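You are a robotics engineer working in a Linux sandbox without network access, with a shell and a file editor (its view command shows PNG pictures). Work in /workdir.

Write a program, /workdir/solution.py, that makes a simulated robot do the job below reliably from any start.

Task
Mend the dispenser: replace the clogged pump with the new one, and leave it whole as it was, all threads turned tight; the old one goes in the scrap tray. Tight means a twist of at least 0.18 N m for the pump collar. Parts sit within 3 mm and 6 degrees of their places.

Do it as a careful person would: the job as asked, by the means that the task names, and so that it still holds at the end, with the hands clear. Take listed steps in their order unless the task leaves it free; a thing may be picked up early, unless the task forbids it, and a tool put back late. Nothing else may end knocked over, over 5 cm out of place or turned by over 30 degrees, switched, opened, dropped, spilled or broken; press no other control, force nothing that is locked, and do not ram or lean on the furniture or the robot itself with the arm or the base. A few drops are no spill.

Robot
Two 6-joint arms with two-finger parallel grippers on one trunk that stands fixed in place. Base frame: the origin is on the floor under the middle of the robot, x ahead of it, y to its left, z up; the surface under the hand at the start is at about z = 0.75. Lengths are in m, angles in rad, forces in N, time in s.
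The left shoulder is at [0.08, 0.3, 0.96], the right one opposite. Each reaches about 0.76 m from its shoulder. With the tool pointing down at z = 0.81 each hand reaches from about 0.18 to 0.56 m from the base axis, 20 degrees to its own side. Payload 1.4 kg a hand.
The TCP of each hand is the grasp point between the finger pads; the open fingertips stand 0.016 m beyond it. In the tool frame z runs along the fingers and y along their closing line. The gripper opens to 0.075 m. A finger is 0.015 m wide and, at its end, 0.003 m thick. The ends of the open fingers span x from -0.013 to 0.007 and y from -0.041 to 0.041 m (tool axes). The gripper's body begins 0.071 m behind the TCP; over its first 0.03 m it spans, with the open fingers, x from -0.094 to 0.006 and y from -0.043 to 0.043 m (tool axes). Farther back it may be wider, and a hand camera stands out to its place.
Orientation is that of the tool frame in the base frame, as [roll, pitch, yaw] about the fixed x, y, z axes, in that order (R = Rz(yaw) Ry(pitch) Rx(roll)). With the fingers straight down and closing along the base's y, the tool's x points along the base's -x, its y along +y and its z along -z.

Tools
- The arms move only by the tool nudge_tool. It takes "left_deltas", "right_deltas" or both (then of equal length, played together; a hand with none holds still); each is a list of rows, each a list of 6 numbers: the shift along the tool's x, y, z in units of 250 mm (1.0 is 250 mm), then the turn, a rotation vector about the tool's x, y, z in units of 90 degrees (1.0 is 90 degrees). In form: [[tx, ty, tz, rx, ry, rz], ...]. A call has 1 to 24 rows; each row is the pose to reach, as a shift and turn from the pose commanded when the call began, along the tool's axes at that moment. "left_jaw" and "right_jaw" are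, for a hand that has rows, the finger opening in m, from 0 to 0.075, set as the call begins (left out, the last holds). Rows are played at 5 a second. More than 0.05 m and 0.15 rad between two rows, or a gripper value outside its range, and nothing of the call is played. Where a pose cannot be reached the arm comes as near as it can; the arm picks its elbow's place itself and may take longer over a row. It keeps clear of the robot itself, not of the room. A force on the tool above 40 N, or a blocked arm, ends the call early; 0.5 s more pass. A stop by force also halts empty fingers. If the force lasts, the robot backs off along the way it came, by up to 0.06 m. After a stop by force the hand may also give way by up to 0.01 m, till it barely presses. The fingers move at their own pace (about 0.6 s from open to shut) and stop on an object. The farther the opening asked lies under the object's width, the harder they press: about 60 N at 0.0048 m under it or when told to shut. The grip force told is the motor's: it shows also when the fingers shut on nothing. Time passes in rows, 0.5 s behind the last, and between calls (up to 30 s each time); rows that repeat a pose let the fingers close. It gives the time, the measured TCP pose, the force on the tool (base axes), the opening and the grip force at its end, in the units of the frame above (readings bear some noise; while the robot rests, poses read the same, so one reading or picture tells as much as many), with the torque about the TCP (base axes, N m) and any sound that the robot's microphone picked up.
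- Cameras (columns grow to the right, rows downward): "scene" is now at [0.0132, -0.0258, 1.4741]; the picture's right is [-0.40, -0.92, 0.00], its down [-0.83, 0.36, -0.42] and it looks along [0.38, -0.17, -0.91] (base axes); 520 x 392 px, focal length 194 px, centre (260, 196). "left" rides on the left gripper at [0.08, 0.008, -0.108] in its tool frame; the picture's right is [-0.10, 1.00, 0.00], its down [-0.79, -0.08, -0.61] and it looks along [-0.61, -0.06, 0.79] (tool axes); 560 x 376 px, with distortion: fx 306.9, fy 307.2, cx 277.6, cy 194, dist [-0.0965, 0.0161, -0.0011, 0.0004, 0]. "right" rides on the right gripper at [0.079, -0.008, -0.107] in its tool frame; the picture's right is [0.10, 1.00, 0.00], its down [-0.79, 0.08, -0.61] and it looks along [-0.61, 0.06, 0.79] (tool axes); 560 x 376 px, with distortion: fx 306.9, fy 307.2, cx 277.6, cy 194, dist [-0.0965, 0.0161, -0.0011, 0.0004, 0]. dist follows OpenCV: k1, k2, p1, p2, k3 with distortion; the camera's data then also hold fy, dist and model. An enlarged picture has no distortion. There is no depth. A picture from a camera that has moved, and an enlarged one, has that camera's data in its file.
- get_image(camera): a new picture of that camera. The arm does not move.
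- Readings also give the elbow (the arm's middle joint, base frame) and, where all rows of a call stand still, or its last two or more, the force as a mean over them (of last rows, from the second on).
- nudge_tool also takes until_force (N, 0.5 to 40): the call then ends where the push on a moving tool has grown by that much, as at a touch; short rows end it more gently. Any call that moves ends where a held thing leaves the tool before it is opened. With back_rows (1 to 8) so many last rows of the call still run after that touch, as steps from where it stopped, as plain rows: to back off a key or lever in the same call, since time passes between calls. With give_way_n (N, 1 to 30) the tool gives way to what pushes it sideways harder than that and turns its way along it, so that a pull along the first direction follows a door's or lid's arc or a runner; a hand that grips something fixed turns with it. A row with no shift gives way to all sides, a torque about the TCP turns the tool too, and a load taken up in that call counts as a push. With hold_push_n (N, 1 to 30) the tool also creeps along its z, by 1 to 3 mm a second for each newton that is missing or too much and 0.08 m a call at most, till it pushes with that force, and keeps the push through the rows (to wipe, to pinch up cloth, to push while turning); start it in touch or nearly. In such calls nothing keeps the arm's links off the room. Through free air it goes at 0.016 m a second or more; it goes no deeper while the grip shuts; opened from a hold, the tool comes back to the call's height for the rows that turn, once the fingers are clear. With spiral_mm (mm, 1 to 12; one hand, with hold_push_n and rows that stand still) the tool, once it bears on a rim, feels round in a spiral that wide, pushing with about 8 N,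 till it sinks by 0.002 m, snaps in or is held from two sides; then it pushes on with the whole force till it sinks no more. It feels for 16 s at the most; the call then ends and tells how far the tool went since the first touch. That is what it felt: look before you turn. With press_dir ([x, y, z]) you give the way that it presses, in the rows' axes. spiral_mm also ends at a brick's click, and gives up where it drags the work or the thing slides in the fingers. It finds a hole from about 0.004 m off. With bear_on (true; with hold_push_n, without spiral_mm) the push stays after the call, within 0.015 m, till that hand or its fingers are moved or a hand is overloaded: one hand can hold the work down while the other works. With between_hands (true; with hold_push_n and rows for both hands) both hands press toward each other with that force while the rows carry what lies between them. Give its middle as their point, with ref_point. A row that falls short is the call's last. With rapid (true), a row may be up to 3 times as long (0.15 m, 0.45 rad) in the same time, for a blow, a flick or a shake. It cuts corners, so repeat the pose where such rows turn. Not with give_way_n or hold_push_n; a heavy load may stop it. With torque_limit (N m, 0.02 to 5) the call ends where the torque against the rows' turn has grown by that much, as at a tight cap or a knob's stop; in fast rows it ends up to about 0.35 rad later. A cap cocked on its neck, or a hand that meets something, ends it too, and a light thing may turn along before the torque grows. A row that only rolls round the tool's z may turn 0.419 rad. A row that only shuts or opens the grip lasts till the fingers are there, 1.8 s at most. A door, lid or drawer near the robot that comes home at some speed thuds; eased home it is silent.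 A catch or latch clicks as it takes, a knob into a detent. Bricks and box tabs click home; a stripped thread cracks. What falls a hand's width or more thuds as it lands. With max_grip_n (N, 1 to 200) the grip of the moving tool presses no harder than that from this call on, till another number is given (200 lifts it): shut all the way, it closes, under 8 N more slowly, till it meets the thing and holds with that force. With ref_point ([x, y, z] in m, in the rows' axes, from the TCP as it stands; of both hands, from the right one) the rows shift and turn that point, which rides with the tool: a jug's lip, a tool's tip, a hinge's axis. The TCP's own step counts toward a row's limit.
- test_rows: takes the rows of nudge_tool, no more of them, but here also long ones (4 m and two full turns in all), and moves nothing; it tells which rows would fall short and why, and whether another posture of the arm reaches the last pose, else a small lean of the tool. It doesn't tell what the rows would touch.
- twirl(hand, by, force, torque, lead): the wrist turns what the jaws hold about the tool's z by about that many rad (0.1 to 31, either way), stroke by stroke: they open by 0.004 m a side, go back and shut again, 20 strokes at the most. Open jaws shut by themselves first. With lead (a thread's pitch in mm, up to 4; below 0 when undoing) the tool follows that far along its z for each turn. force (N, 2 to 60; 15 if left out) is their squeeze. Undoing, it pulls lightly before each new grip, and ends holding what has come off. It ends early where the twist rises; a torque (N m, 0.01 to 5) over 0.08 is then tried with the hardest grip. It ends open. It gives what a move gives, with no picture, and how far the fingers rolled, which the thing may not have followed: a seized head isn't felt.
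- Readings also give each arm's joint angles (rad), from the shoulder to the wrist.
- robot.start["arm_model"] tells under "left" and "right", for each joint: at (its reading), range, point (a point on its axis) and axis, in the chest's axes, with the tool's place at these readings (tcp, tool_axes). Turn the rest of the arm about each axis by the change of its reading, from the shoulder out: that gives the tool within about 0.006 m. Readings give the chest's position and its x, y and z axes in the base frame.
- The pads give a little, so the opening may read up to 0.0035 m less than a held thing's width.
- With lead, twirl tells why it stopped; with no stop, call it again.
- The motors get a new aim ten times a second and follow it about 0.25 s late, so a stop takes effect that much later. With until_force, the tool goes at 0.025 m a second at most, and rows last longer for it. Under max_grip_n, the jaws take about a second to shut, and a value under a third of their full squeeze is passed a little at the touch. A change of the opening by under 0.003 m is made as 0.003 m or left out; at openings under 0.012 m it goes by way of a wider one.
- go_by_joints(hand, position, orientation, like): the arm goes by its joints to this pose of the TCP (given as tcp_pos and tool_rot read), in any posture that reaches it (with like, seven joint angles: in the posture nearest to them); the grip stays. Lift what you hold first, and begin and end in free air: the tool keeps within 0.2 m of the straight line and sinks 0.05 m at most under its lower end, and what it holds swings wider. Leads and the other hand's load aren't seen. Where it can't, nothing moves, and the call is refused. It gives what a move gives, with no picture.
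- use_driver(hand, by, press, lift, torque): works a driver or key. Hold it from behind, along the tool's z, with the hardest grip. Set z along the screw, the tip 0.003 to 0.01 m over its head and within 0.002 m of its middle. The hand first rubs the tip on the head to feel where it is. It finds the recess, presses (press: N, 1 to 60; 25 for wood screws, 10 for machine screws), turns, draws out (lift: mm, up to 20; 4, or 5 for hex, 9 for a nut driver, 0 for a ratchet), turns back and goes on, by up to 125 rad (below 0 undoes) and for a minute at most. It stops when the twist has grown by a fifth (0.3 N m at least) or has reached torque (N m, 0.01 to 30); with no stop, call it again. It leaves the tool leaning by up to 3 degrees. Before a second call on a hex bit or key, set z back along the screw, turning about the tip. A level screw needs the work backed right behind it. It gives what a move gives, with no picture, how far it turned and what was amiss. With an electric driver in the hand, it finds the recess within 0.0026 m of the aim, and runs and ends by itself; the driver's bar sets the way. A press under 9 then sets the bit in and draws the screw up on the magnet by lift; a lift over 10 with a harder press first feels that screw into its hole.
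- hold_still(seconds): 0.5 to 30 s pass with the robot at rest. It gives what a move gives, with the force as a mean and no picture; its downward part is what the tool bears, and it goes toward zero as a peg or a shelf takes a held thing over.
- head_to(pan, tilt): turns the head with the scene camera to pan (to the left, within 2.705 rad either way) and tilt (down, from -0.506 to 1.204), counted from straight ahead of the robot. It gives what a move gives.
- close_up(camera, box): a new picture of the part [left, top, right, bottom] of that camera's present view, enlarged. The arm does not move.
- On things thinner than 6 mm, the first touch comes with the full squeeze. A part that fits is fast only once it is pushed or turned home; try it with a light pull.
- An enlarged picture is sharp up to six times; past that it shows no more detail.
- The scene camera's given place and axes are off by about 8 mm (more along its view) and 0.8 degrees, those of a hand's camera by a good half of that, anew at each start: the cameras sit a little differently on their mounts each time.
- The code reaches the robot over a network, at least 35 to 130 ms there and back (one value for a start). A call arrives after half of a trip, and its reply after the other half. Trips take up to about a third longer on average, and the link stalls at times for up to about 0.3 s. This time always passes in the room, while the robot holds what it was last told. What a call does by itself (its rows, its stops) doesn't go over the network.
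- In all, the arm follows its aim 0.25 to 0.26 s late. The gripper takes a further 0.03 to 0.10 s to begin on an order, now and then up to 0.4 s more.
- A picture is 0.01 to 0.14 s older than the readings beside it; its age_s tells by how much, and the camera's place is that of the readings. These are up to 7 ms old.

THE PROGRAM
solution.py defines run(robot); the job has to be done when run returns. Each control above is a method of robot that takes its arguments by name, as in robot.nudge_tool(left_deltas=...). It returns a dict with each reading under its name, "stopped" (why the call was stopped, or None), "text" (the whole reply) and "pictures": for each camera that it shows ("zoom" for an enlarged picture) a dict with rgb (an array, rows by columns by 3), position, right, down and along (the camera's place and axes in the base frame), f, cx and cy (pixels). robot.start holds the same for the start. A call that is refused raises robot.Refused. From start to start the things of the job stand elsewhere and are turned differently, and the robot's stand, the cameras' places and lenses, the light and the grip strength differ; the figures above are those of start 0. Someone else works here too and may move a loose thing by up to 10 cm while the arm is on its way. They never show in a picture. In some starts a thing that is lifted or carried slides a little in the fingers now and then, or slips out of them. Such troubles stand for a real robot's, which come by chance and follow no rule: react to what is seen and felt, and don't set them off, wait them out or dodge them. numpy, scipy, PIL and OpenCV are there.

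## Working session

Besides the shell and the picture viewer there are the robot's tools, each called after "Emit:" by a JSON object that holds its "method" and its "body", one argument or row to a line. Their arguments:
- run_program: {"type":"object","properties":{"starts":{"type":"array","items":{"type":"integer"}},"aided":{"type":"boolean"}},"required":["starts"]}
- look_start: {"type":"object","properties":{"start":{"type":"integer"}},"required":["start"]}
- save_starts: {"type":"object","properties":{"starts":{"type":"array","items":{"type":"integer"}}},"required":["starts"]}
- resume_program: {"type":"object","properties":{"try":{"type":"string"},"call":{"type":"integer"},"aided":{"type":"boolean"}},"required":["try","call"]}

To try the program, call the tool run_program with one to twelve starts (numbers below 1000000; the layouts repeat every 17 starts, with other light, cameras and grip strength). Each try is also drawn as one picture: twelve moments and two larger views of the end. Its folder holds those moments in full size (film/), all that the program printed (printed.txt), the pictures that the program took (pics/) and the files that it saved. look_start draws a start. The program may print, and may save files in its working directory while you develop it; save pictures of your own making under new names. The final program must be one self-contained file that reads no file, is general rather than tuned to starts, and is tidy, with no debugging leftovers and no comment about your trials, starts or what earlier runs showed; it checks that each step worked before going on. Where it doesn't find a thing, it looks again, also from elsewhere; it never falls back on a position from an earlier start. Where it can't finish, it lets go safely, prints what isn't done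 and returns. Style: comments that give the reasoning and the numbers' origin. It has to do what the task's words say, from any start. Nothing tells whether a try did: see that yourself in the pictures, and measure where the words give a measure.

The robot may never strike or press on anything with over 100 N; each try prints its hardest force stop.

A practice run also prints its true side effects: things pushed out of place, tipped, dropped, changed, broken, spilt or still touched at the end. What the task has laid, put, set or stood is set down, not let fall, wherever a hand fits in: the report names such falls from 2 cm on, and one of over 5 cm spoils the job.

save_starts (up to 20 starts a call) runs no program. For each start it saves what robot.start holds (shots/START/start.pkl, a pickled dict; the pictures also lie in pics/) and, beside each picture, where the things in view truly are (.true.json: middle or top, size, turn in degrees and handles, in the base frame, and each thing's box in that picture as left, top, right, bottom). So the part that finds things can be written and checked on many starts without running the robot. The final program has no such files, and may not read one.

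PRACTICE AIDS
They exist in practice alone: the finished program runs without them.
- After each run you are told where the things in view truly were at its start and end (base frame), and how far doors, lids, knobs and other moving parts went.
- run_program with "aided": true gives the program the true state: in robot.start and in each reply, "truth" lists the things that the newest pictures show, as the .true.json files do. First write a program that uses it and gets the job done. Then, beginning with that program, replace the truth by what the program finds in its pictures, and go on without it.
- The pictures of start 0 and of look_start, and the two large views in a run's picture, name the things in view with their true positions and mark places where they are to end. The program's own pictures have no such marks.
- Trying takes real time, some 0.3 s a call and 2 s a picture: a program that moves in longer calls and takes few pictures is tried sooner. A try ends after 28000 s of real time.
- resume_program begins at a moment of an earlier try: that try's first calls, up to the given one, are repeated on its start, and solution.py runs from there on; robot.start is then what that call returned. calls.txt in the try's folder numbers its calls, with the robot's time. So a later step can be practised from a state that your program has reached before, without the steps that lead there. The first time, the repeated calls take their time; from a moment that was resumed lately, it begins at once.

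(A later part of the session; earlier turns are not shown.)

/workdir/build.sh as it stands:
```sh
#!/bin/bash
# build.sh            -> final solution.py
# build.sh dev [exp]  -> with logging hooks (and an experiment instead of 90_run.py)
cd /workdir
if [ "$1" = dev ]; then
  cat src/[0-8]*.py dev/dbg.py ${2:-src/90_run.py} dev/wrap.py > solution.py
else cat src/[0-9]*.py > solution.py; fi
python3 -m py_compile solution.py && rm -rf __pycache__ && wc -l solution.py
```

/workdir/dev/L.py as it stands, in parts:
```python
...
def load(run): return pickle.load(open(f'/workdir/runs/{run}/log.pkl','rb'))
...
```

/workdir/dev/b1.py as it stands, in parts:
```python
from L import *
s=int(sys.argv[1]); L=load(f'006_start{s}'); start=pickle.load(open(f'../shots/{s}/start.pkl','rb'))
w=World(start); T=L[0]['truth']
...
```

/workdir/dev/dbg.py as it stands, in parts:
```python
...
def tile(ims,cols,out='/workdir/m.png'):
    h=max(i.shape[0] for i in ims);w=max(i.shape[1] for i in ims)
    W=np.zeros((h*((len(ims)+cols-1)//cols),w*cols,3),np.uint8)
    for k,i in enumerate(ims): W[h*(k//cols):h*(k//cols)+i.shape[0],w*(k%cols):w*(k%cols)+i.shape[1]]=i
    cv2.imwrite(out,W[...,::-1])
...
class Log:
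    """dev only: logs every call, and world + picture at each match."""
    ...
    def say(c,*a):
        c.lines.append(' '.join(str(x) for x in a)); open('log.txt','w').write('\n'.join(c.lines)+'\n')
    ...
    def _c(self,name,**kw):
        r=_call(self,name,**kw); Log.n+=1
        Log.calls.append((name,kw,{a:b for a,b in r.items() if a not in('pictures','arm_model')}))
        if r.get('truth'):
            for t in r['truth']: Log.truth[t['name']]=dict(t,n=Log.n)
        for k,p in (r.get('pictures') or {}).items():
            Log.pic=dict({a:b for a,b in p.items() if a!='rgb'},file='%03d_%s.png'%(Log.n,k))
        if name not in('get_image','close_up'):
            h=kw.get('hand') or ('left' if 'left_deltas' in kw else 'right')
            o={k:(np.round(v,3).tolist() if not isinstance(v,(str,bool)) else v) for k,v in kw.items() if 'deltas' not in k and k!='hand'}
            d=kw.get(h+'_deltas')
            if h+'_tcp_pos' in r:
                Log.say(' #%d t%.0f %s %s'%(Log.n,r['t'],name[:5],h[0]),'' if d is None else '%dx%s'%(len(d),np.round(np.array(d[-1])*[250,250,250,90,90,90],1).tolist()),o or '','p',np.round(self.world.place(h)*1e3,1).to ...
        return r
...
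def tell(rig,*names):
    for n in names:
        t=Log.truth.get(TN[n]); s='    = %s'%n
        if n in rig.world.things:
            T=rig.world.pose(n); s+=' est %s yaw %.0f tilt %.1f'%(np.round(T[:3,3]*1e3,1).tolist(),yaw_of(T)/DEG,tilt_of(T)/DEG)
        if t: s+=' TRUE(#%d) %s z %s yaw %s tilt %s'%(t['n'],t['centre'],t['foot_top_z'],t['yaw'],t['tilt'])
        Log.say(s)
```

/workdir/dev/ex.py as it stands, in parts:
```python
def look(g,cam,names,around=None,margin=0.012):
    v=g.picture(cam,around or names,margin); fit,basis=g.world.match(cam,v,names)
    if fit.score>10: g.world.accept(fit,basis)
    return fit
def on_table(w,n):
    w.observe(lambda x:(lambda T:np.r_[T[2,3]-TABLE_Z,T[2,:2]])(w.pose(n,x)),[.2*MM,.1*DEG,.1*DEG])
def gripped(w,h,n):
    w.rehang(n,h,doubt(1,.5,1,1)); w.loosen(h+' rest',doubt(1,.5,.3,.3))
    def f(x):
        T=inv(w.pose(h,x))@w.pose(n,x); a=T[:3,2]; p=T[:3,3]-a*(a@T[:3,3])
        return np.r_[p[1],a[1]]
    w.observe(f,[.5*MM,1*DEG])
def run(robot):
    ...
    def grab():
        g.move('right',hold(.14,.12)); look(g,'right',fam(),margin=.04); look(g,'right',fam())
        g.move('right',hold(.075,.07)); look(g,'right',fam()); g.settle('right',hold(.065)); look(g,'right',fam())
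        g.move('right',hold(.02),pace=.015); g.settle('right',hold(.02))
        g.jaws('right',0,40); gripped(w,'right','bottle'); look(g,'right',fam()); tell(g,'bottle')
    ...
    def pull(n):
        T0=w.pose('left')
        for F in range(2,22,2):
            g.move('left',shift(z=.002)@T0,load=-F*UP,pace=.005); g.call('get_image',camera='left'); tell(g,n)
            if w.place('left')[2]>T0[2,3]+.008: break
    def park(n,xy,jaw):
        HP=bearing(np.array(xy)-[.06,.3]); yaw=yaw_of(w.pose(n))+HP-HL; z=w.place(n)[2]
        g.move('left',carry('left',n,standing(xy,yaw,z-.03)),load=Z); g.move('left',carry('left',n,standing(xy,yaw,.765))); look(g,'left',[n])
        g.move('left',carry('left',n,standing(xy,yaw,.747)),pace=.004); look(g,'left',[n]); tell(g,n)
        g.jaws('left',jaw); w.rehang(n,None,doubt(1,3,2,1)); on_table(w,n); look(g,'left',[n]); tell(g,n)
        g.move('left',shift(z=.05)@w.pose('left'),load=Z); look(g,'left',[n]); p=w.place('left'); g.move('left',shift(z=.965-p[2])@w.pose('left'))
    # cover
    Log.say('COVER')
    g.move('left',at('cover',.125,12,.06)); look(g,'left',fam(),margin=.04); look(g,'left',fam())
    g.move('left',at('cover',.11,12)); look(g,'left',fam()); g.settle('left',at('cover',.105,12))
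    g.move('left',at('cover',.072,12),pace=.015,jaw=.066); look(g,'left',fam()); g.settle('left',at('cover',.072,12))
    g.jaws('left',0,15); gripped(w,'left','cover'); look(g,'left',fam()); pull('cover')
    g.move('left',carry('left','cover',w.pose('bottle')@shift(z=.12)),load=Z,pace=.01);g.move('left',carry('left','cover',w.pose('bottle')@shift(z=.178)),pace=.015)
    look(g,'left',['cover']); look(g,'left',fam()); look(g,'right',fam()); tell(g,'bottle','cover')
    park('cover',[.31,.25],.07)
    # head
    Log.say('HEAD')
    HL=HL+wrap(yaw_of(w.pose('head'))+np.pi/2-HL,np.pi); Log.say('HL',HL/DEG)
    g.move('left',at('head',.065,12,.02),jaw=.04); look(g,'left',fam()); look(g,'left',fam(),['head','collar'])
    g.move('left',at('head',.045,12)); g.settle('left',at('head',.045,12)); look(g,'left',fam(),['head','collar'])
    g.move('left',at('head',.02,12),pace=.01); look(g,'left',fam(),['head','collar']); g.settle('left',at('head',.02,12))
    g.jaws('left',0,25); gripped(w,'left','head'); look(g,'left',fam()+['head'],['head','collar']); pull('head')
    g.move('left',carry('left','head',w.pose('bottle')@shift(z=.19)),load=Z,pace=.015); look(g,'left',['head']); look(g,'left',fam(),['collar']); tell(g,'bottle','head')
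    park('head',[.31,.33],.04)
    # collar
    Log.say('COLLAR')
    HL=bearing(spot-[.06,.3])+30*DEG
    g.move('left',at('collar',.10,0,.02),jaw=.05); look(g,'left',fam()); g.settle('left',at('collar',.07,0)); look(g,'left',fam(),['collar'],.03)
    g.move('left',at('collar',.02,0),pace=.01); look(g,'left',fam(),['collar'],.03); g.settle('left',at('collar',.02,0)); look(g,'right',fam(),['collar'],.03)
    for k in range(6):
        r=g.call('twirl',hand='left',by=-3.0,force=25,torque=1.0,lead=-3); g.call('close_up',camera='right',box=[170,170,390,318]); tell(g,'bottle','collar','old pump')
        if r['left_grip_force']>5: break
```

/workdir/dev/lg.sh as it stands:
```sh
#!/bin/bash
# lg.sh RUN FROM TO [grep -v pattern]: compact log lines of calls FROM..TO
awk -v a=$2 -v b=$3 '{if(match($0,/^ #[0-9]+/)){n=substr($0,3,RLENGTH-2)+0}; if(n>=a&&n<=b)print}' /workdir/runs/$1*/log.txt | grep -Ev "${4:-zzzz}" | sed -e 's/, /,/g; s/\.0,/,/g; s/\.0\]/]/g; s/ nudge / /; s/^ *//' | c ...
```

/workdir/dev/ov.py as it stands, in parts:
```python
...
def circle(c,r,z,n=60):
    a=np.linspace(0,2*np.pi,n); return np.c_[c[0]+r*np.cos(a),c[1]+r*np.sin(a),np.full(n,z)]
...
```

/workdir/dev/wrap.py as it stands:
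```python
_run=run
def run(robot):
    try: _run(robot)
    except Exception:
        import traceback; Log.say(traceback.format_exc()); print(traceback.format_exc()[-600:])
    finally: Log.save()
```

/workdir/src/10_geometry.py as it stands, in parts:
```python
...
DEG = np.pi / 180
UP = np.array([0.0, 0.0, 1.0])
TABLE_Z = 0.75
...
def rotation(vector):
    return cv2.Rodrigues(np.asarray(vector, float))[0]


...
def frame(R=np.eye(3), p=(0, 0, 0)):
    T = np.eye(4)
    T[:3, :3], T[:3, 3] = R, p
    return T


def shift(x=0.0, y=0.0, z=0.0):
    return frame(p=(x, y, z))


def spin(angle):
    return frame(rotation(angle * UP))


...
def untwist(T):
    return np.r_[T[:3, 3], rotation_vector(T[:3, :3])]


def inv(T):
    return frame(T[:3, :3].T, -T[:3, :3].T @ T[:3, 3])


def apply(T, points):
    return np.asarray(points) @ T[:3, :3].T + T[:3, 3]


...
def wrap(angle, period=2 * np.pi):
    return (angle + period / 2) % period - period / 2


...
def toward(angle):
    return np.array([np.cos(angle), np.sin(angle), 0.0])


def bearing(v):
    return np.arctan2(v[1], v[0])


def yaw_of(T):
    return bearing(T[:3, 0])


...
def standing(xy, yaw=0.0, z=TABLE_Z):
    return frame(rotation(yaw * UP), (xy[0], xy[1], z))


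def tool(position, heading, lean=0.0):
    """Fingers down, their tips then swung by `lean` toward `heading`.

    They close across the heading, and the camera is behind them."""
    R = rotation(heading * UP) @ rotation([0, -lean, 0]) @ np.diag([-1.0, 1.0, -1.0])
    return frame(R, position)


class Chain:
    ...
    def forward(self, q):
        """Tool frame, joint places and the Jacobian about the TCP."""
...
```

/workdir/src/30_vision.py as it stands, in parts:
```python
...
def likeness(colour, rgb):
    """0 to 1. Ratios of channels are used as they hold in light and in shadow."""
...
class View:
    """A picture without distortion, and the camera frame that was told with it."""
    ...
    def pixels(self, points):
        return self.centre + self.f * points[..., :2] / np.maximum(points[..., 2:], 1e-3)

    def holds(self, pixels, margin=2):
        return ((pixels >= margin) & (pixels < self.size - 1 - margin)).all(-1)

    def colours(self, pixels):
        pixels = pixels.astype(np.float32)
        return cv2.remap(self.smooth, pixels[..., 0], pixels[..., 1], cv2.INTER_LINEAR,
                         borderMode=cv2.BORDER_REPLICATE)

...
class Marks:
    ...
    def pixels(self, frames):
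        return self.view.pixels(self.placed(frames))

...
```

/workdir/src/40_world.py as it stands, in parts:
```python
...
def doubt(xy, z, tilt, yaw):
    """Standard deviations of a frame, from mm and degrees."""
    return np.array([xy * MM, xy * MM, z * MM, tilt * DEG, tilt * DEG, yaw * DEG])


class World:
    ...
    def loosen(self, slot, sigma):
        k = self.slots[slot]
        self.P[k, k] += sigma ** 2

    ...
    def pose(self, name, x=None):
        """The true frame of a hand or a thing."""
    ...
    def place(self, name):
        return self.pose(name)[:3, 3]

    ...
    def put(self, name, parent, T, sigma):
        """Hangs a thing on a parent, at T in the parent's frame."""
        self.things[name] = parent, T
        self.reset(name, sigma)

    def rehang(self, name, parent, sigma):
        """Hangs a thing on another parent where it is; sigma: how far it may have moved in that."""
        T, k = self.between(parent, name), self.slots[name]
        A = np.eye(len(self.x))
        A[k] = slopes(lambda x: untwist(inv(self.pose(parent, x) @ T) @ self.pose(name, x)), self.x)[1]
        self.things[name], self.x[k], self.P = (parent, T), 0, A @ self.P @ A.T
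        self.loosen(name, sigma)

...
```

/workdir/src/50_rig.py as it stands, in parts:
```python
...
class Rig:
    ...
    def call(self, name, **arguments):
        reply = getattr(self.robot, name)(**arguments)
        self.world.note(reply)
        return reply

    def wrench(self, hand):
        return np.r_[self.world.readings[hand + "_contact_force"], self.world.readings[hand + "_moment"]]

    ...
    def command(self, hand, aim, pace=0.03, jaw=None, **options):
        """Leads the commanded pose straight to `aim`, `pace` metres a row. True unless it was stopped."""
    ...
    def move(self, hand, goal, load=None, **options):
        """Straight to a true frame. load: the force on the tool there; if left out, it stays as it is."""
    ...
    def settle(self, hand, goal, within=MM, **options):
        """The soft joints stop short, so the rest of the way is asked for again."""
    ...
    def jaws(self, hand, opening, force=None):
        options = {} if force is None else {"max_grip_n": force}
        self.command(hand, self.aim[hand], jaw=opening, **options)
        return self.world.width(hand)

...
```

```bash
cd /workdir && dev/lg.sh 011 15 200 " look " | cut -c1-250
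```

```text
#15 t16 r 3x[-12.6,-1,42.2,0.4,0.1,-0.1]  p [406.9,32,816] F [-1.7,-0.7,1.5] Mz 0.04 w 74.9 g 0 
#16 t16 r 1x[3.4,2,2.5,-0.1,0.3,0.7]  p [404.9,34,812] F [-0.5,-1,0.8] Mz 0.0 w 74.9 g 0 
#17 t18 r 1x[0,0,0,0,0,0] {'max_grip_n': 40,'right_jaw': 0.0} p [405.1,34.1,811.3] F [0.5,-1.1,0.9] Mz -0.01 w 57.8 g 36 
= bottle est [407.4,54.3,750.9] yaw -99 tilt 0.5 TRUE(#18) [0.409,0.053,0.81] z [0.75,0.871] yaw -99.0 tilt 0
#19 t20 r 6x[-53.9,-7.1,-4.6,0,-4.8,-4.9]  p [405.8,36.3,832.8] F [1,0.2,-6.2] Mz -0.02 w 57.8 g 36 
= bottle est [409.5,54.6,772.6] yaw -99 tilt 0.6 TRUE(#20) [0.408,0.055,0.83] z [0.769,0.89] yaw -99.0 tilt 0
#21 t22 r 5x[-3.6,73.3,9.6,27.6,2,7.1]  p [332.4,51.4,824.3] F [1.2,1.9,-7.3] Mz 0.05 w 57.8 g 36 
#22 t23 r 1x[-8.5,0.7,2.7,0.9,-3.3,4.7]  p [337.7,58.1,837.4] F [-0.8,0.6,-5] Mz -0.02 w 57.8 g 36 
#23 t24 r 1x[6.6,1.1,-2.9,-0.8,1.1,0.3]  p [332.7,54.8,829.6] F [0.3,-1.1,-2.9] Mz 0.0 w 57.8 g 36 
#24 t25 r 1x[-2.2,-0.6,1.3,-0.2,-0.3,-0.2]  p [332.5,54.7,829.4] F [-1.3,-1.4,-2.2] Mz -0.03 w 57.8 g 36 
#25 t26 r 1x[-2.5,-0.7,1.5,0.1,-0.4,0.1]  p [334.2,56.2,830.8] F [-1.4,-2,-2.7] Mz 0.03 w 57.8 g 36 
= bottle est [345.5,70.5,770.3] yaw -128 tilt 0.2 TRUE(#26) [0.344,0.07,0.826] z [0.765,0.887] yaw -127.0 tilt 1
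#27 t28 r 5x[20.1,-0.5,2.9,-0,-0.1,-0.1]  p [334.2,55,814.8] F [0.1,-1,-2.2] Mz -0.02 w 57.8 g 36 
#28 t30 r 10x[88.4,-2.4,-33.6,0.7,18.3,0.1]  p [333.2,54.2,811.5] F [-2.1,-2.8,4.9] Mz -0.03 w 57.8 g 36 
= bottle est [343.6,68.6,750] yaw -128 tilt 0.0 TRUE(#29) [0.344,0.07,0.811] z [0.75,0.871] yaw -127.0 tilt 0
COVER
#30 t33 l 8x[10,-211.3,-12.8,5.5,8.1,18.2]  p [286.1,88.7,972.1] F [-2.9,2.3,-1.9] Mz 0.02 w 74.9 g 0 
#33 t35 l 3x[-58.2,11.3,37.7,-1.5,2.6,-0.8]  p [344.6,70.4,955.6] F [-3.7,1.8,-3] Mz -0.02 w 74.9 g 0 
#35 t36 l 1x[-0.2,-0.6,3.5,0.3,-0.1,-0]  p [348.1,68,951.8] F [-0.4,-0.4,0.6] Mz 0.0 w 74.9 g 0 
#36 t37 l 1x[1.2,0.4,1.6,-0.1,0.4,0.2]  p [347.3,69.1,947.8] F [1.5,-2.7,1.1] Mz 0.07 w 74.9 g 0 
#37 t38 l 1x[-0.7,-0.4,-2.1,0.1,-0.6,0.1]  p [347,69.4,946.6] F [-1.3,0.6,-0.7] Mz 0.03 w 74.9 g 0 
#38 t38 l 1x[-1.3,-0.6,-3.2,0,-0.2,-0.2]  p [347.9,67.9,950.2] F [-2.2,2.3,-0.9] Mz 0.01 w 74.9 g 0 
#39 t40 l 3x[6.9,0,32.5,-0.1,0,-0.1] {'left_jaw': 0.066} p [347.3,69,922.5] F [-0.8,0.4,0.7] Mz 0.01 w 66.1 g 0 
#41 t41 l 1x[0.8,-1,5,-0.1,0.5,-0.2]  p [346.6,69.9,916.3] F [0.4,-0.1,1.1] Mz -0.01 w 66.1 g 0 
#42 t42 l 1x[-1.6,-1,-0.5,0.3,-0.1,0.2]  p [348,68.8,915.7] F [0.6,-0.3,-0.1] Mz -0.01 w 66.1 g 0 
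#43 t42 l 1x[-0,-0.4,-1.3,-0.3,-0.1,0.2]  p [348.4,68.8,916.1] F [-3.5,1.4,-0.4] Mz 0.04 w 66.1 g 0 
#44 t43 l 1x[0.4,-0.6,-1,0.2,0,0.2]  p [347.6,67.5,916.3] F [-1.5,2,-1] Mz 0.01 w 66.1 g 0 
#45 t45 l 1x[0,0,0,0,0,0] {'max_grip_n': 15,'left_jaw': 0.0} p [347.3,67.2,916.7] F [0.6,0.9,0.5] Mz 0.01 w 51.7 g 14 
#47 t46 l 2x[-3,-0.5,-6.4,0.3,-0.8,0.1]  p [348.4,67.2,922] F [-2.6,2.4,-1.5] Mz -0.01 w 51.7 g 14 heard: pop
= cover est [348.7,67.3,850.5] yaw -128 tilt 0.4 TRUE(#48) [0.346,0.07,0.89] z [0.851,0.929] yaw -127.0 tilt 1
#49 t48 l 2x[-2.7,-0.6,-4.4,0.3,-0.8,-0.1]  p [349.1,67.6,923.3] F [-0.9,0.8,-1.2] Mz 0.01 w 51.7 g 14 
= cover est [349.4,67.7,851.8] yaw -128 tilt 0.4 TRUE(#50) [0.346,0.07,0.891] z [0.852,0.93] yaw -127.0 tilt 0
#51 t49 l 2x[-2.7,-0.6,-4.5,0.3,-0.8,-0.1]  p [352.2,66.2,928.5] F [1.2,-0.6,-0.2] Mz -0.01 w 51.7 g 14 
= cover est [353.6,65.5,857] yaw -128 tilt 1.5 TRUE(#52) [0.349,0.067,0.896] z [0.856,0.936] yaw -127.0 tilt 1
#53 t50 l 2x[4.3,2.1,-9.5,-0.6,2.5,0.1]  p [347.7,69.4,940] F [-2.9,2.7,-1.7] Mz 0.04 w 51.7 g 14 
#54 t51 l 4x[-11,-0,-58.3,-0,-0.2,0.1]  p [349.2,69.1,1001.5] F [-3.1,2.1,-3.1] Mz 0.06 w 51.7 g 14 
= bottle est [347.4,68.5,750] yaw -128 tilt 0.0 TRUE(#57) [0.345,0.07,0.811] z [0.75,0.871] yaw -127.0 tilt 0
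= cover est [348.4,66.8,930.8] yaw -128 tilt 0.6 TRUE(#57) [0.345,0.069,0.969] z [0.93,1.009] yaw -127.0 tilt 1
#58 t54 l 7x[101,159.1,13.9,-1,0.9,-7.8]  p [310.8,251.5,970.8] F [-0.2,-0.4,-0.1] Mz 0.02 w 51.7 g 14 
#59 t56 l 5x[21.7,-3.2,133.1,0.3,-0.5,-0.2]  p [310.7,249.6,838.8] F [-0.4,-0.3,1.3] Mz 0.0 w 51.7 g 14 
#61 t58 l 5x[3.8,-0.3,19.4,0.1,0.3,0.3]  p [311,249,820.1] F [0,0.8,3.3] Mz 0.01 w 51.7 g 14 
= cover est [310.6,248.6,748.8] yaw -120 tilt 0.4 TRUE(#62) [0.306,0.253,0.789] z [0.75,0.829] yaw -120.0 tilt 1
#63 t59 l 1x[0,0,0,0,0,0] {'left_jaw': 0.07} p [310.2,248.5,817.9] F [-0.6,0.2,-0.4] Mz -0.01 w 69.9 g 0 
= cover est [310,247.7,750] yaw -120 tilt 0.0 TRUE(#64) [0.307,0.253,0.789] z [0.75,0.828] yaw -120.0 tilt 0
#65 t60 l 2x[-8.2,0.6,-49.4,-0.3,0.3,-0]  p [309.8,248.6,866.8] F [0.3,-0.3,-0.6] Mz -0.01 w 69.9 g 0 
#67 t62 l 4x[-16.1,0.8,-96.6,0,-0,-0]  p [310,249.4,965.2] F [-1.1,-0.3,-1.4] Mz 0.03 w 69.9 g 0 
HEAD
HL -37.69129624711175
#68 t63 l 6x[-55.4,-160,15,4,-1.1,25.7] {'left_jaw': 0.04} p [331.7,79.2,958.9] F [-2.1,0.8,-2.2] Mz 0.06 w 46.0 g 0 
#71 t65 l 1x[-15.1,0.8,23.7,-0,0.7,0.2]  p [344.1,69.4,938.1] F [-1.3,1.5,-0.2] Mz 0.03 w 39.9 g 0 
#72 t66 l 1x[-3.5,1.2,0.7,0.1,-0.5,-0.4]  p [348.8,68.4,938.2] F [-1.8,0.9,-0.3] Mz -0.03 w 39.9 g 0 
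#73 t66 l 1x[0.8,-0.8,0.1,0.1,0.1,0.2]  p [348,66.8,938.1] F [0.8,0.3,1.5] Mz 0.0 w 39.9 g 0 
#74 t67 l 1x[1.2,0.8,-0.1,0.1,0.1,-0.1]  p [348.6,68.1,938] F [0.1,-0.1,0] Mz -0.01 w 39.9 g 0 
#76 t69 l 3x[5.9,-1.2,24.1,0.1,0.1,0]  p [348.1,68.6,914.9] F [0.2,0.7,0.2] Mz 0.02 w 39.9 g 0 
#78 t70 l 1x[0.8,-1,1.3,-0.4,0.2,-0.3]  p [347.2,69.1,912.6] F [1.9,-0.3,0.4] Mz 0.0 w 39.9 g 0 
#79 t70 l 1x[-1,-0.5,-0.3,-0.3,-0.3,-0.1]  p [347.7,68.8,912.7] F [1.9,-1.5,0.1] Mz 0.03 w 39.9 g 0 
#80 t72 l 1x[0,0,0,0,0,0] {'max_grip_n': 25,'left_jaw': 0.0} p [346.9,68,912.6] F [0.5,-1.2,0.4] Mz -0.01 w 21.3 g 22 
#82 t74 l 2x[-3.6,0.1,-7.5,0.1,-0.7,-0]  p [347.8,68.9,916.2] F [-0.1,0.8,0.1] Mz 0.02 w 21.3 g 22 
= head est [348.4,68.4,896.5] yaw -128 tilt 0.1 TRUE(#83) [0.342,0.073,0.907] z [0.896,0.918] yaw -127.0 tilt 1
#84 t75 l 2x[-2.9,0.1,-4.4,-0,-0.9,-0]  p [347.5,68.4,921.3] F [0.5,-0.6,0.1] Mz -0.01 w 21.3 g 22 
= head est [348.3,67.7,901.7] yaw -127 tilt 0.6 TRUE(#85) [0.342,0.073,0.913] z [0.901,0.924] yaw -127.0 tilt 1
#86 t76 l 3x[-1.5,0.3,-35.6,0.2,1.7,0.1]  p [346.6,69.5,956] F [0.1,-0.7,-0.5] Mz 0.0 w 21.3 g 21 
= bottle est [347.5,68.1,750] yaw -128 tilt 0.1 TRUE(#88) [0.345,0.071,0.81] z [0.75,0.871] yaw -127.0 tilt 0
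= head est [348.2,67,937.1] yaw -127 tilt 0.1 TRUE(#88) [0.341,0.073,0.948] z [0.937,0.959] yaw -127.0 tilt 1
#89 t79 l 9x[193.9,181.7,3.1,-7.3,0.9,-44]  p [306.2,329.7,926.1] F [3,-0.2,0.9] Mz 0.01 w 21.3 g 22 
#90 t81 l 5x[20.2,-1.7,140.5,0.2,-0.4,0.3]  p [310.4,331.2,786.5] F [1,-0.5,0.5] Mz 0.03 w 21.3 g 22 
#92 t82 l 5x[5.3,-1.1,19.2,-0,0.2,-0.2]  p [309.8,330.1,769.6] F [-1.1,0.7,6.8] Mz -0.02 w 21.3 g 22 
= head est [311.4,330.1,749.8] yaw -83 tilt 0.2 TRUE(#93) [0.301,0.335,0.762] z [0.751,0.773] yaw -83.0 tilt 1
#94 t84 l 1x[0,0,0,0,0,0] {'left_jaw': 0.04} p [310.3,323.5,770.3] F [-0.9,-3.3,8.4] Mz 0.03 w 39.9 g 0 
= head est [311.7,323.3,750] yaw -83 tilt 0.0 TRUE(#95) [0.301,0.333,0.761] z [0.75,0.772] yaw -83.0 tilt 0
#96 t85 l 2x[-9.5,-5.3,-53.8,1.3,-0.2,0]  p [309,321.1,818] F [-2.2,-0.1,-0.4] Mz 0.03 w 40.3 g 0 
#98 t87 l 5x[-24.4,-1.6,-145.1,-0,0,0]  p [309.3,323.1,964.9] F [-2.3,-1.5,-1.1] Mz 0.04 w 40.3 g 0 
COLLAR
#99 t89 l 9x[10.7,-249.3,8.1,-1.3,10.7,15.8] {'left_jaw': 0.05} p [329.2,72.8,960.1] F [-0.1,0.3,0] Mz -0.07 w 50.2 g 0 
#101 t91 l 2x[-18.9,-3.3,31.7,-0.1,1.1,0.1]  p [346,68,928] F [-5.5,2,-1.5] Mz 0.0 w 50.2 g 0 
#102 t91 l 1x[-2.5,0.2,0.8,0,-0.2,0.2]  p [348.4,67.8,925.2] F [-0.7,1,-0.2] Mz 0.03 w 50.2 g 0 
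#103 t92 l 1x[0,0,-1.7,0.3,-0.4,0.2]  p [349.4,67.8,925.7] F [-1,-1.1,0.1] Mz 0.02 w 50.2 g 0 
#104 t93 l 1x[1,-0.1,-1.3,-0.1,-0.3,-0.1]  p [349.1,67.5,925.9] F [-1,0.1,-0.3] Mz 0.0 w 50.2 g 0 
#106 t95 l 5x[-1.2,-0.9,48.9,0.1,-0,-0.3]  p [348.5,66.9,881.7] F [0.6,-0.2,0.2] Mz 0.02 w 50.2 g 0 
#108 t96 l 1x[0.3,0.2,4.3,-0.4,0.9,-0.2]  p [347.3,68.3,874.8] F [-1.7,1,-1.1] Mz -0.01 w 50.2 g 0 
#109 t97 l 1x[-1.2,-0.2,-2.2,0.3,-0.4,0.1]  p [348.7,68.1,876.9] F [-3.8,2.8,-0.5] Mz 0.07 w 50.2 g 0 
#111 t167 twirl l  {'by': -3,'force': 25,'torque': 1,'lead': -3} p [346.6,68.4,873.8] F [1,-0.6,0.1] Mz -0.03 w 74.9 g 0 fingers rolled: -1.152 | strokes: 4
= bottle est [348.5,67.7,750] yaw -128 tilt 0.1 TRUE(#112) [0.345,0.072,0.81] z [0.75,0.871] yaw -127.0 tilt 0
= collar est [348.6,67.8,857] yaw -128 tilt 0.1 TRUE(#112) [0.345,0.072,0.868] z [0.857,0.878] yaw -66.0 tilt 0
= old pump est [348.6,67.8,771] yaw -128 tilt 0.1 TRUE(#112) [0.345,0.072,0.839] z [0.771,0.907] yaw -127.0 tilt 0
#113 t232 twirl l  {'by': -3,'force': 25,'torque': 1,'lead': -3} p [352.6,70.7,870] F [1.2,-0.4,-0.2] Mz -0.03 w 74.5 g 0 fingers rolled: -0.052 | strokes: 3
= bottle est [348.5,67.7,750] yaw -128 tilt 0.1 TRUE(#114) [0.345,0.072,0.81] z [0.75,0.871] yaw -126.0 tilt 0
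= collar est [348.6,67.8,857] yaw -128 tilt 0.1 TRUE(#114) [0.345,0.072,0.868] z [0.857,0.878] yaw -66.0 tilt 0
= old pump est [348.6,67.8,771] yaw -128 tilt 0.1 TRUE(#114) [0.345,0.072,0.839] z [0.771,0.907] yaw -127.0 tilt 0
#115 t296 twirl l  {'by': -3,'force': 25,'torque': 1,'lead': -3} p [351.2,73,865.7] F [-0.2,0.2,0.2] Mz 0.01 w 74.9 g 0 fingers rolled: -0.052 | strokes: 3
= bottle est [348.5,67.7,750] yaw -128 tilt 0.1 TRUE(#116) [0.344,0.073,0.81] z [0.75,0.871] yaw -126.0 tilt 0
= collar est [348.6,67.8,857] yaw -128 tilt 0.1 TRUE(#116) [0.344,0.073,0.868] z [0.857,0.878] yaw -66.0 tilt 0
= old pump est [348.6,67.8,771] yaw -128 tilt 0.1 TRUE(#116) [0.344,0.073,0.839] z [0.771,0.907] yaw -126.0 tilt 0
#117 t366 twirl l  {'by': -3,'force': 25,'torque': 1,'lead': -3} p [346.2,73.8,872.4] F [0.3,0.7,1.6] Mz -0.04 w 74.9 g 0 fingers rolled: -0.471 | strokes: 3
= bottle est [348.5,67.7,750] yaw -128 tilt 0.1 TRUE(#118) [0.343,0.073,0.81] z [0.75,0.871] yaw -126.0 tilt 0
= collar est [348.6,67.8,857] yaw -128 tilt 0.1 TRUE(#118) [0.343,0.073,0.868] z [0.857,0.878] yaw -66.0 tilt 0
= old pump est [348.6,67.8,771] yaw -128 tilt 0.1 TRUE(#118) [0.343,0.074,0.839] z [0.771,0.907] yaw -126.0 tilt 0
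#119 t435 twirl l  {'by': -3,'force': 25,'torque': 1,'lead': -3} p [345.8,76.5,872.2] F [0,0.1,0] Mz -0.01 w 74.5 g 0 fingers rolled: -0.052 | strokes: 3
= bottle est [348.5,67.7,750] yaw -128 tilt 0.1 TRUE(#120) [0.342,0.074,0.811] z [0.75,0.871] yaw -125.0 tilt 0
= collar est [348.6,67.8,857] yaw -128 tilt 0.1 TRUE(#120) [0.342,0.074,0.868] z [0.858,0.879] yaw -64.0 tilt 0
= old pump est [348.6,67.8,771] yaw -128 tilt 0.1 TRUE(#120) [0.342,0.074,0.839] z [0.771,0.907] yaw -126.0 tilt 0
#121 t503 twirl l  {'by': -3,'force': 25,'torque': 1,'lead': -3} p [346.7,80.8,875] F [0.5,-0.4,-0.9] Mz -0.02 w 74.9 g 0 fingers rolled: -0.209 | strokes: 2
= bottle est [348.5,67.7,750] yaw -128 tilt 0.1 TRUE(#122) [0.339,0.076,0.811] z [0.75,0.871] yaw -125.0 tilt 0
= collar est [348.6,67.8,857] yaw -128 tilt 0.1 TRUE(#122) [0.339,0.076,0.868] z [0.858,0.879] yaw -51.0 tilt 0
= old pump est [348.6,67.8,771] yaw -128 tilt 0.1 TRUE(#122) [0.339,0.077,0.839] z [0.771,0.907] yaw -125.0 tilt 0
```

```bash
cd /workdir
cd dev && cat > map1.py <<'E'
from L import *
ims=[]
for s in range(17):
    st=pickle.load(open(f'../shots/{s}/start.pkl','rb')); v=View(st['pictures']['scene'])
    X,Y=np.meshgrid(np.arange(.8,.15,-.0035),np.arange(.65,-.6,-.0035),indexing='ij')
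    u=v.pixels(apply(inv(v.told),np.stack([X,Y,0*X+.75],-1))); im=v.colours(u); wood=likeness('wood',im)
    im=np.clip(im*1.2,0,255).astype(np.uint8); im[wood>.5]=im[wood>.5]*[1,1,0]+[0,0,0]; im[~v.holds(u)]=0
    px=lambda x,y:(int((.65-y)/.0035),int((.8-x)/.0035))
    for r in(.40,.47): cv2.circle(im,px(.06,.3),int(r/.0035),(0,255,255),1)
    cv2.line(im,px(.3,.65),px(.3,-.6),(255,255,255),1)
    cv2.putText(im,str(s),(3,14),0,.5,(255,255,0),1); ims.append(im)
tile(ims,4)
E
python3 map1.py && echo ok
```

```text
ok
```

View /workdir/m.png

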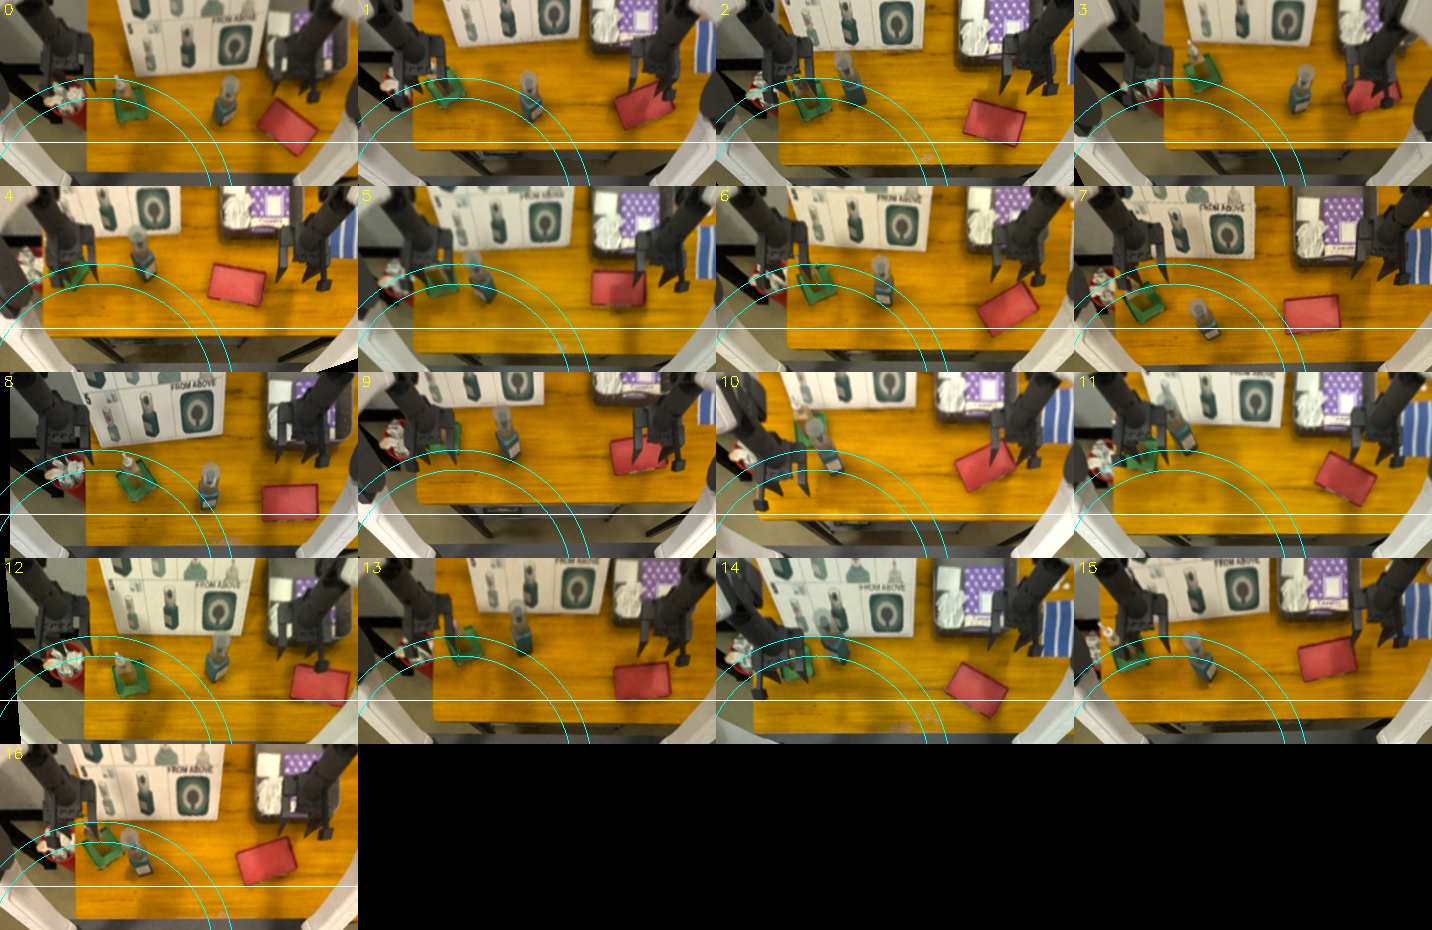

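```bash
cd /workdir && python3 - <<'E'
p='dev/ex.py'; s=open(p).read()
s=s.replace("park('cover',[.31,.25],.07)","park('cover',[.28,.19],.07)").replace("park('head',[.31,.33],.04)","park('head',[.28,.365],.04)")
s=s.replace("for F in range(2,22,2):","for F in range(3,22,3):")
a=s.index("    # collar")
s=s[:a]+'''    # collar
    Log.say('COLLAR')
    N=bearing(spot-[.06,.3]); HL=N-10*DEG
    def j6(): J=w.chains['left'].forward(w.q['left'])[2]; return (J.T@g.wrench('left'))[5]
    g.move('left',at('collar',.10,0,.02),jaw=.05); look(g,'left',fam()); g.settle('left',at('collar',.07,0)); look(g,'left',fam(),['collar'],.03)
    g.move('left',at('collar',.02,0),pace=.01); look(g,'left',fam(),['collar'],.03); g.settle('left',at('collar',.02,0)); look(g,'right',fam(),['collar'],.03)
    for k in range(9):
        g.jaws('left',0,30); z0=w.place('left')[2]
        if k==0:
            for i in range(8):
                g.command('left',g.aim['left']@spin(-1.5*DEG)); r=g.call('hold_still',seconds=.5)
                Log.say('   j6 %.3f lag %.2f'%(j6(),untwist(inv(w.read['left'])@g.aim['left'])[5]/DEG))
        HL=N+100*DEG; g.move('left',at('collar',.021,0),pace=.02)
        g.move('left',w.pose('left'),load=-3*UP)
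        g.call('close_up',camera='right',box=[170,170,390,318]); tell(g,'collar')
        if w.place('left')[2]>z0+.006: break
        g.move('left',at('collar',.021,0),load=Z); g.jaws('left',.048); HL=N-10*DEG; g.move('left',at('collar',.021,0),pace=.02); g.settle('left',at('collar',.021,0),.0015)
    w.put('collar','left',inv(at('collar',.02,0))@w.pose('collar'),doubt(2,3,2,1)); look(g,'left',['collar'])
    g.move('left',carry('left','collar',w.pose('bottle')@shift(z=.168)),load=Z,pace=.01) if 0 else g.move('left',shift(z=.055)@at('bottle',.127,0),load=Z,pace=.01)
    look(g,'left',['collar']); look(g,'left',fam()); g.call('close_up',camera='right',box=[170,170,390,318]); tell(g,'collar','old pump')
    park('collar',[.29,.30],.05)
    g.move('left',tool([.28,.28,.96],0,15*DEG))
    # old pump
    Log.say('OLD')
    g.move('right',w.pose('right'),load=Z); g.jaws('right',.075); w.loosen('right rest',doubt(2,2,1,1)); g.move('right',hold(.08,.07),load=Z); look(g,'right',fam()); 
    side=lambda back,z=.118:tool(apply(w.pose('old pump'),[0,0,z])-back*toward(H()),H(),88*DEG)
    g.move('right',side(.06),jaw=.03); look(g,'right',fam()); g.settle('right',side(.04)); look(g,'right',fam()); g.call('close_up',camera='right',box=[200,60,360,167])
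    g.move('right',side(0),pace=.01); g.settle('right',side(0)); look(g,'right',fam()); g.jaws('right',0,15); gripped(w,'right','old pump')
    for k in range(4):
        g.move('right',carry('right','old pump',w.pose('bottle')@shift(z=.021+.03*(k+1))),pace=.01); g.call('get_image',camera='right'); tell(g,'old pump','bottle')
    g.call('close_up',camera='left',box=[0,60,300,260])
    S=w.pose('scrap'); natS=bearing(S[:3,3]-[.06,-.3,0]); HS=natS+wrap(yaw_of(S)-natS,np.pi)
    lay=lambda z:tool(S[:3,3]+z*UP+.05*toward(HS),HS,-2*DEG)
    g.move('right',shift(-.02,-.15,0)@w.pose('right')); g.move('right',lay(.14)); look(g,'right',['scrap'],margin=.04); S=w.pose('scrap'); g.move('right',lay(.05)); look(g,'right',['scrap']); S=w.pose('scrap'); g.settle('right',lay(.035))
    g.move('right',lay(.02),pace=.004); g.call('get_image',camera='right'); tell(g,'old pump'); g.jaws('right',.03); w.rehang('old pump',None,doubt(3,3,3,3)); g.move('right',lay(.14),load=Z); g.call('get_image',camera='right'); tell(g,'old pump')
    g.move('right',hold(.14,.12),jaw=.075); look(g,'right',fam(),margin=.04); g.move('right',hold(.09,.10)); look(g,'right',fam())
    # new pump
    Log.say('NEW')
    HL=bearing(w.place('new pump')-[.06,.3,0]); sp=['spares','new pump']
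    g.move('left',at('new pump',.18,30,.05),jaw=.03); look(g,'left',sp,margin=.03); look(g,'left',sp)
    g.move('left',at('new pump',.16,30,.015)); look(g,'left',sp); g.call('close_up',camera='left',box=[190,60,370,180])
    g.move('left',at('new pump',.124,30),pace=.01); g.settle('left',at('new pump',.124,30)); look(g,'left',sp); g.jaws('left',0,15); gripped(w,'left','new pump')
    g.move('left',shift(z=.05)@w.pose('left'),pace=.01); g.move('left',shift(z=.075)@w.pose('left'),pace=.01); look(g,'left',['new pump']); tell(g,'new pump')
    yaw=yaw_of(w.pose('new pump'))+N-HL; over=lambda n,z:carry('left',n,standing(w.place('bottle'),yaw,TABLE_Z+z))
    g.move('left',over('new pump',.135)); g.settle('left',over('new pump',.13)); look(g,'left',['new pump','bottle']); g.call('get_image',camera='right'); g.settle('left',over('new pump',.13)); tell(g,'new pump','bottle')
    g.move('left',over('new pump',.06),pace=.01); look(g,'right',['new pump','bottle']); g.settle('left',over('new pump',.06)); tell(g,'new pump')
    g.move('left',over('new pump',.035),pace=.004);  g.call('get_image',camera='right'); tell(g,'new pump');g.move('left',over('new pump',.018),pace=.004); g.call('get_image',camera='right'); tell(g,'new pump')
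    g.jaws('left',.03); w.put('new pump','bottle',shift(z=.021),doubt(.5,.5,.5,1)); g.move('left',shift(z=.06)@w.pose('left'),load=Z); look(g,'left',fam()); tell(g,'new pump','bottle')
    g.move('left',tool([.28,.28,.96],0,10*DEG),jaw=.05)
    grab(); g.move('right',w.pose('right'),load=6*UP,pace=.01); w.rehang('bottle',None,doubt(1,3,2,1)); on_table(w,'bottle'); w.loosen('right rest',doubt(2,2,1,1)); look(g,'right',fam())
    # collar on
    Log.say('COLLAR ON')
    def fetch(n,z,lean,jaw,F):
        g.move('left',at(n,z+.08,lean,.02),jaw=jaw); look(g,'left',[n],margin=.03); g.settle('left',at(n,z+.035,lean)); look(g,'left',[n])
        g.move('left',at(n,z,lean),pace=.01); look(g,'left',[n]); g.settle('left',at(n,z,lean)); g.jaws('left',0,F); gripped(w,'left',n); look(g,'left',[n]); tell(g,n)
        g.move('left',shift(z=.93-w.place(n)[2])@w.pose('left')); look(g,'left',[n]); tell(g,n)
    HL=0; fetch('collar',.02,0,.05,20); yaw=yaw_of(w.pose('collar'))+N+100*DEG-HL
    g.move('left',over('collar',.175)); look(g,'left',fam()+['collar'],['collar','bottle']); g.settle('left',over('collar',.165)); look(g,'left',fam()+['collar'],['collar','bottle']); tell(g,'collar','bottle')
    g.move('left',over('collar',.14),pace=.005); g.settle('left',over('collar',.135)); look(g,'right',fam()+['collar'],['collar'],.02); look(g,'left',fam()+['collar'],['collar'],.03); g.settle('left',over('collar',.128)); tell(g,'collar','bottle')
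    g.move('left',over('collar',.115),pace=.004); g.move('left',over('collar',.113),load=4*UP,pace=.005); g.call('close_up',camera='right',box=[170,170,390,318]); tell(g,'collar')
    for k in range(9):
        for i in range(11):
            g.command('left',g.aim['left']@inv(g.aim['left'])@frame(p=w.read['left'][:3,3])@frame(rotation(-10*DEG*w.read['left'][:3,2]*-1))@frame(p=-w.read['left'][:3,3])@g.aim['left'],pace=.008)
            lag=untwist(inv(w.read['left'])@g.aim['left'])[5]/DEG; Log.say('   j6 %.3f lag %.2f'%(j6(),lag))
            if abs(lag)>2.5: break
        g.call('close_up',camera='right',box=[170,170,390,318]); tell(g,'collar','bottle')
        z=w.place('left')[2]; g.move('left',w.pose('left'),load=Z); g.jaws('left',.048)
        if abs(lag)>2.5: break
        HL=N+100*DEG; g.move('left',at('bottle',z-TABLE_Z,0),pace=.02); g.settle('left',at('bottle',z-TABLE_Z,0),.0015); g.jaws('left',0,30); g.move('left',w.pose('left'),load=3*UP)
    w.put('collar','bottle',shift(z=.107),doubt(.2,1,.5,1)); g.move('left',shift(z=.07)@w.pose('left'),pace=.01); look(g,'left',fam())
'''
open(p,'w').write(s)
E
./build.sh dev dev/ex.py
```

```text
947 solution.py
```

Emit:
{"method": "run_program", "body": {
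  "starts": [6],
  "aided": true
}}

```text
start 6: the program ran to its end; ended at 527 s after 476 calls; force stops 3, the hardest at 49 N; side effects: none; picture: runs/012_start6/film.png
truly, at the start (base frame, m): hand wash dispenser middle [0.408, 0.053, 0.81], turned -99.0 degrees; new pump middle [0.451, 0.292, 0.826], turned -67.0 degrees; pump head middle [0.404, 0.054, 0.904], turned -99.0 degrees; pump collar middle [0.408, 0.053, 0.867], turned -99.0 degrees; dust cover middle [0.408, 0.053, 0.884], turned -99.0 degrees; disp scrap top [0.37, -0.369, 0.754], turned -59.0 degrees; green spares tray middle [0.451, 0.292, 0.793], turned -67.0 degrees; scrap tray middle [0.37, -0.369, 0.759], turned -59.0 degrees; crumpled wet wipe middle [0.644, -0.276, 0.762], its own corners [[0.578, -0.237, 0.778], [0.61, -0.313, 0.753], [0.68, -0.33, 0.77], [0.669, -0.233, 0.753]], 54% lying open; fresh wet wipe middle [0.69, -0.391, 0.76], its own corners [[0.614, -0.372, 0.76], [0.615, -0.41, 0.76], [0.765, -0.41, 0.76], [0.764, -0.372, 0.76]], 65% lying open; pack of wet wipes middle [0.69, -0.392, 0.759]; leaflet middle [0.678, 0.12, 0.883], turned -93.0 degrees; plastic basket middle [0.723, -0.343, 0.788], turned -90.0 degrees; folded wet wipe middle [0.758, -0.27, 0.755], its own corners [[0.725, -0.232, 0.753], [0.724, -0.232, 0.753], [0.725, -0.233, 0.754], [0.726, -0.232, 0.754]], 27% lying open
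truly, at the end (base frame, m): hand wash dispenser middle [0.33, 0.185, 0.779], turned 118.0 degrees; new pump middle [0.391, 0.17, 0.76], turned -55.0 degrees; pump head middle [0.27, 0.368, 0.761], turned -72.0 degrees; pump collar middle [0.382, 0.213, 0.779], turned 118.0 degrees; dust cover middle [0.261, 0.211, 0.789], turned -135.0 degrees; clogged pump middle [0.356, 0.199, 0.777], turned 146.0 degrees; green spares tray middle [0.45, 0.292, 0.793], turned -67.0 degrees; leaflet middle [0.678, 0.12, 0.883], turned -93.0 degrees; scrap tray middle [0.368, -0.33, 0.759], turned -54.0 degrees; crumpled wet wipe middle [0.644, -0.276, 0.762], its own corners [[0.578, -0.237, 0.778], [0.61, -0.313, 0.753], [0.68, -0.33, 0.77], [0.669, -0.233, 0.753]], 54% lying open
```

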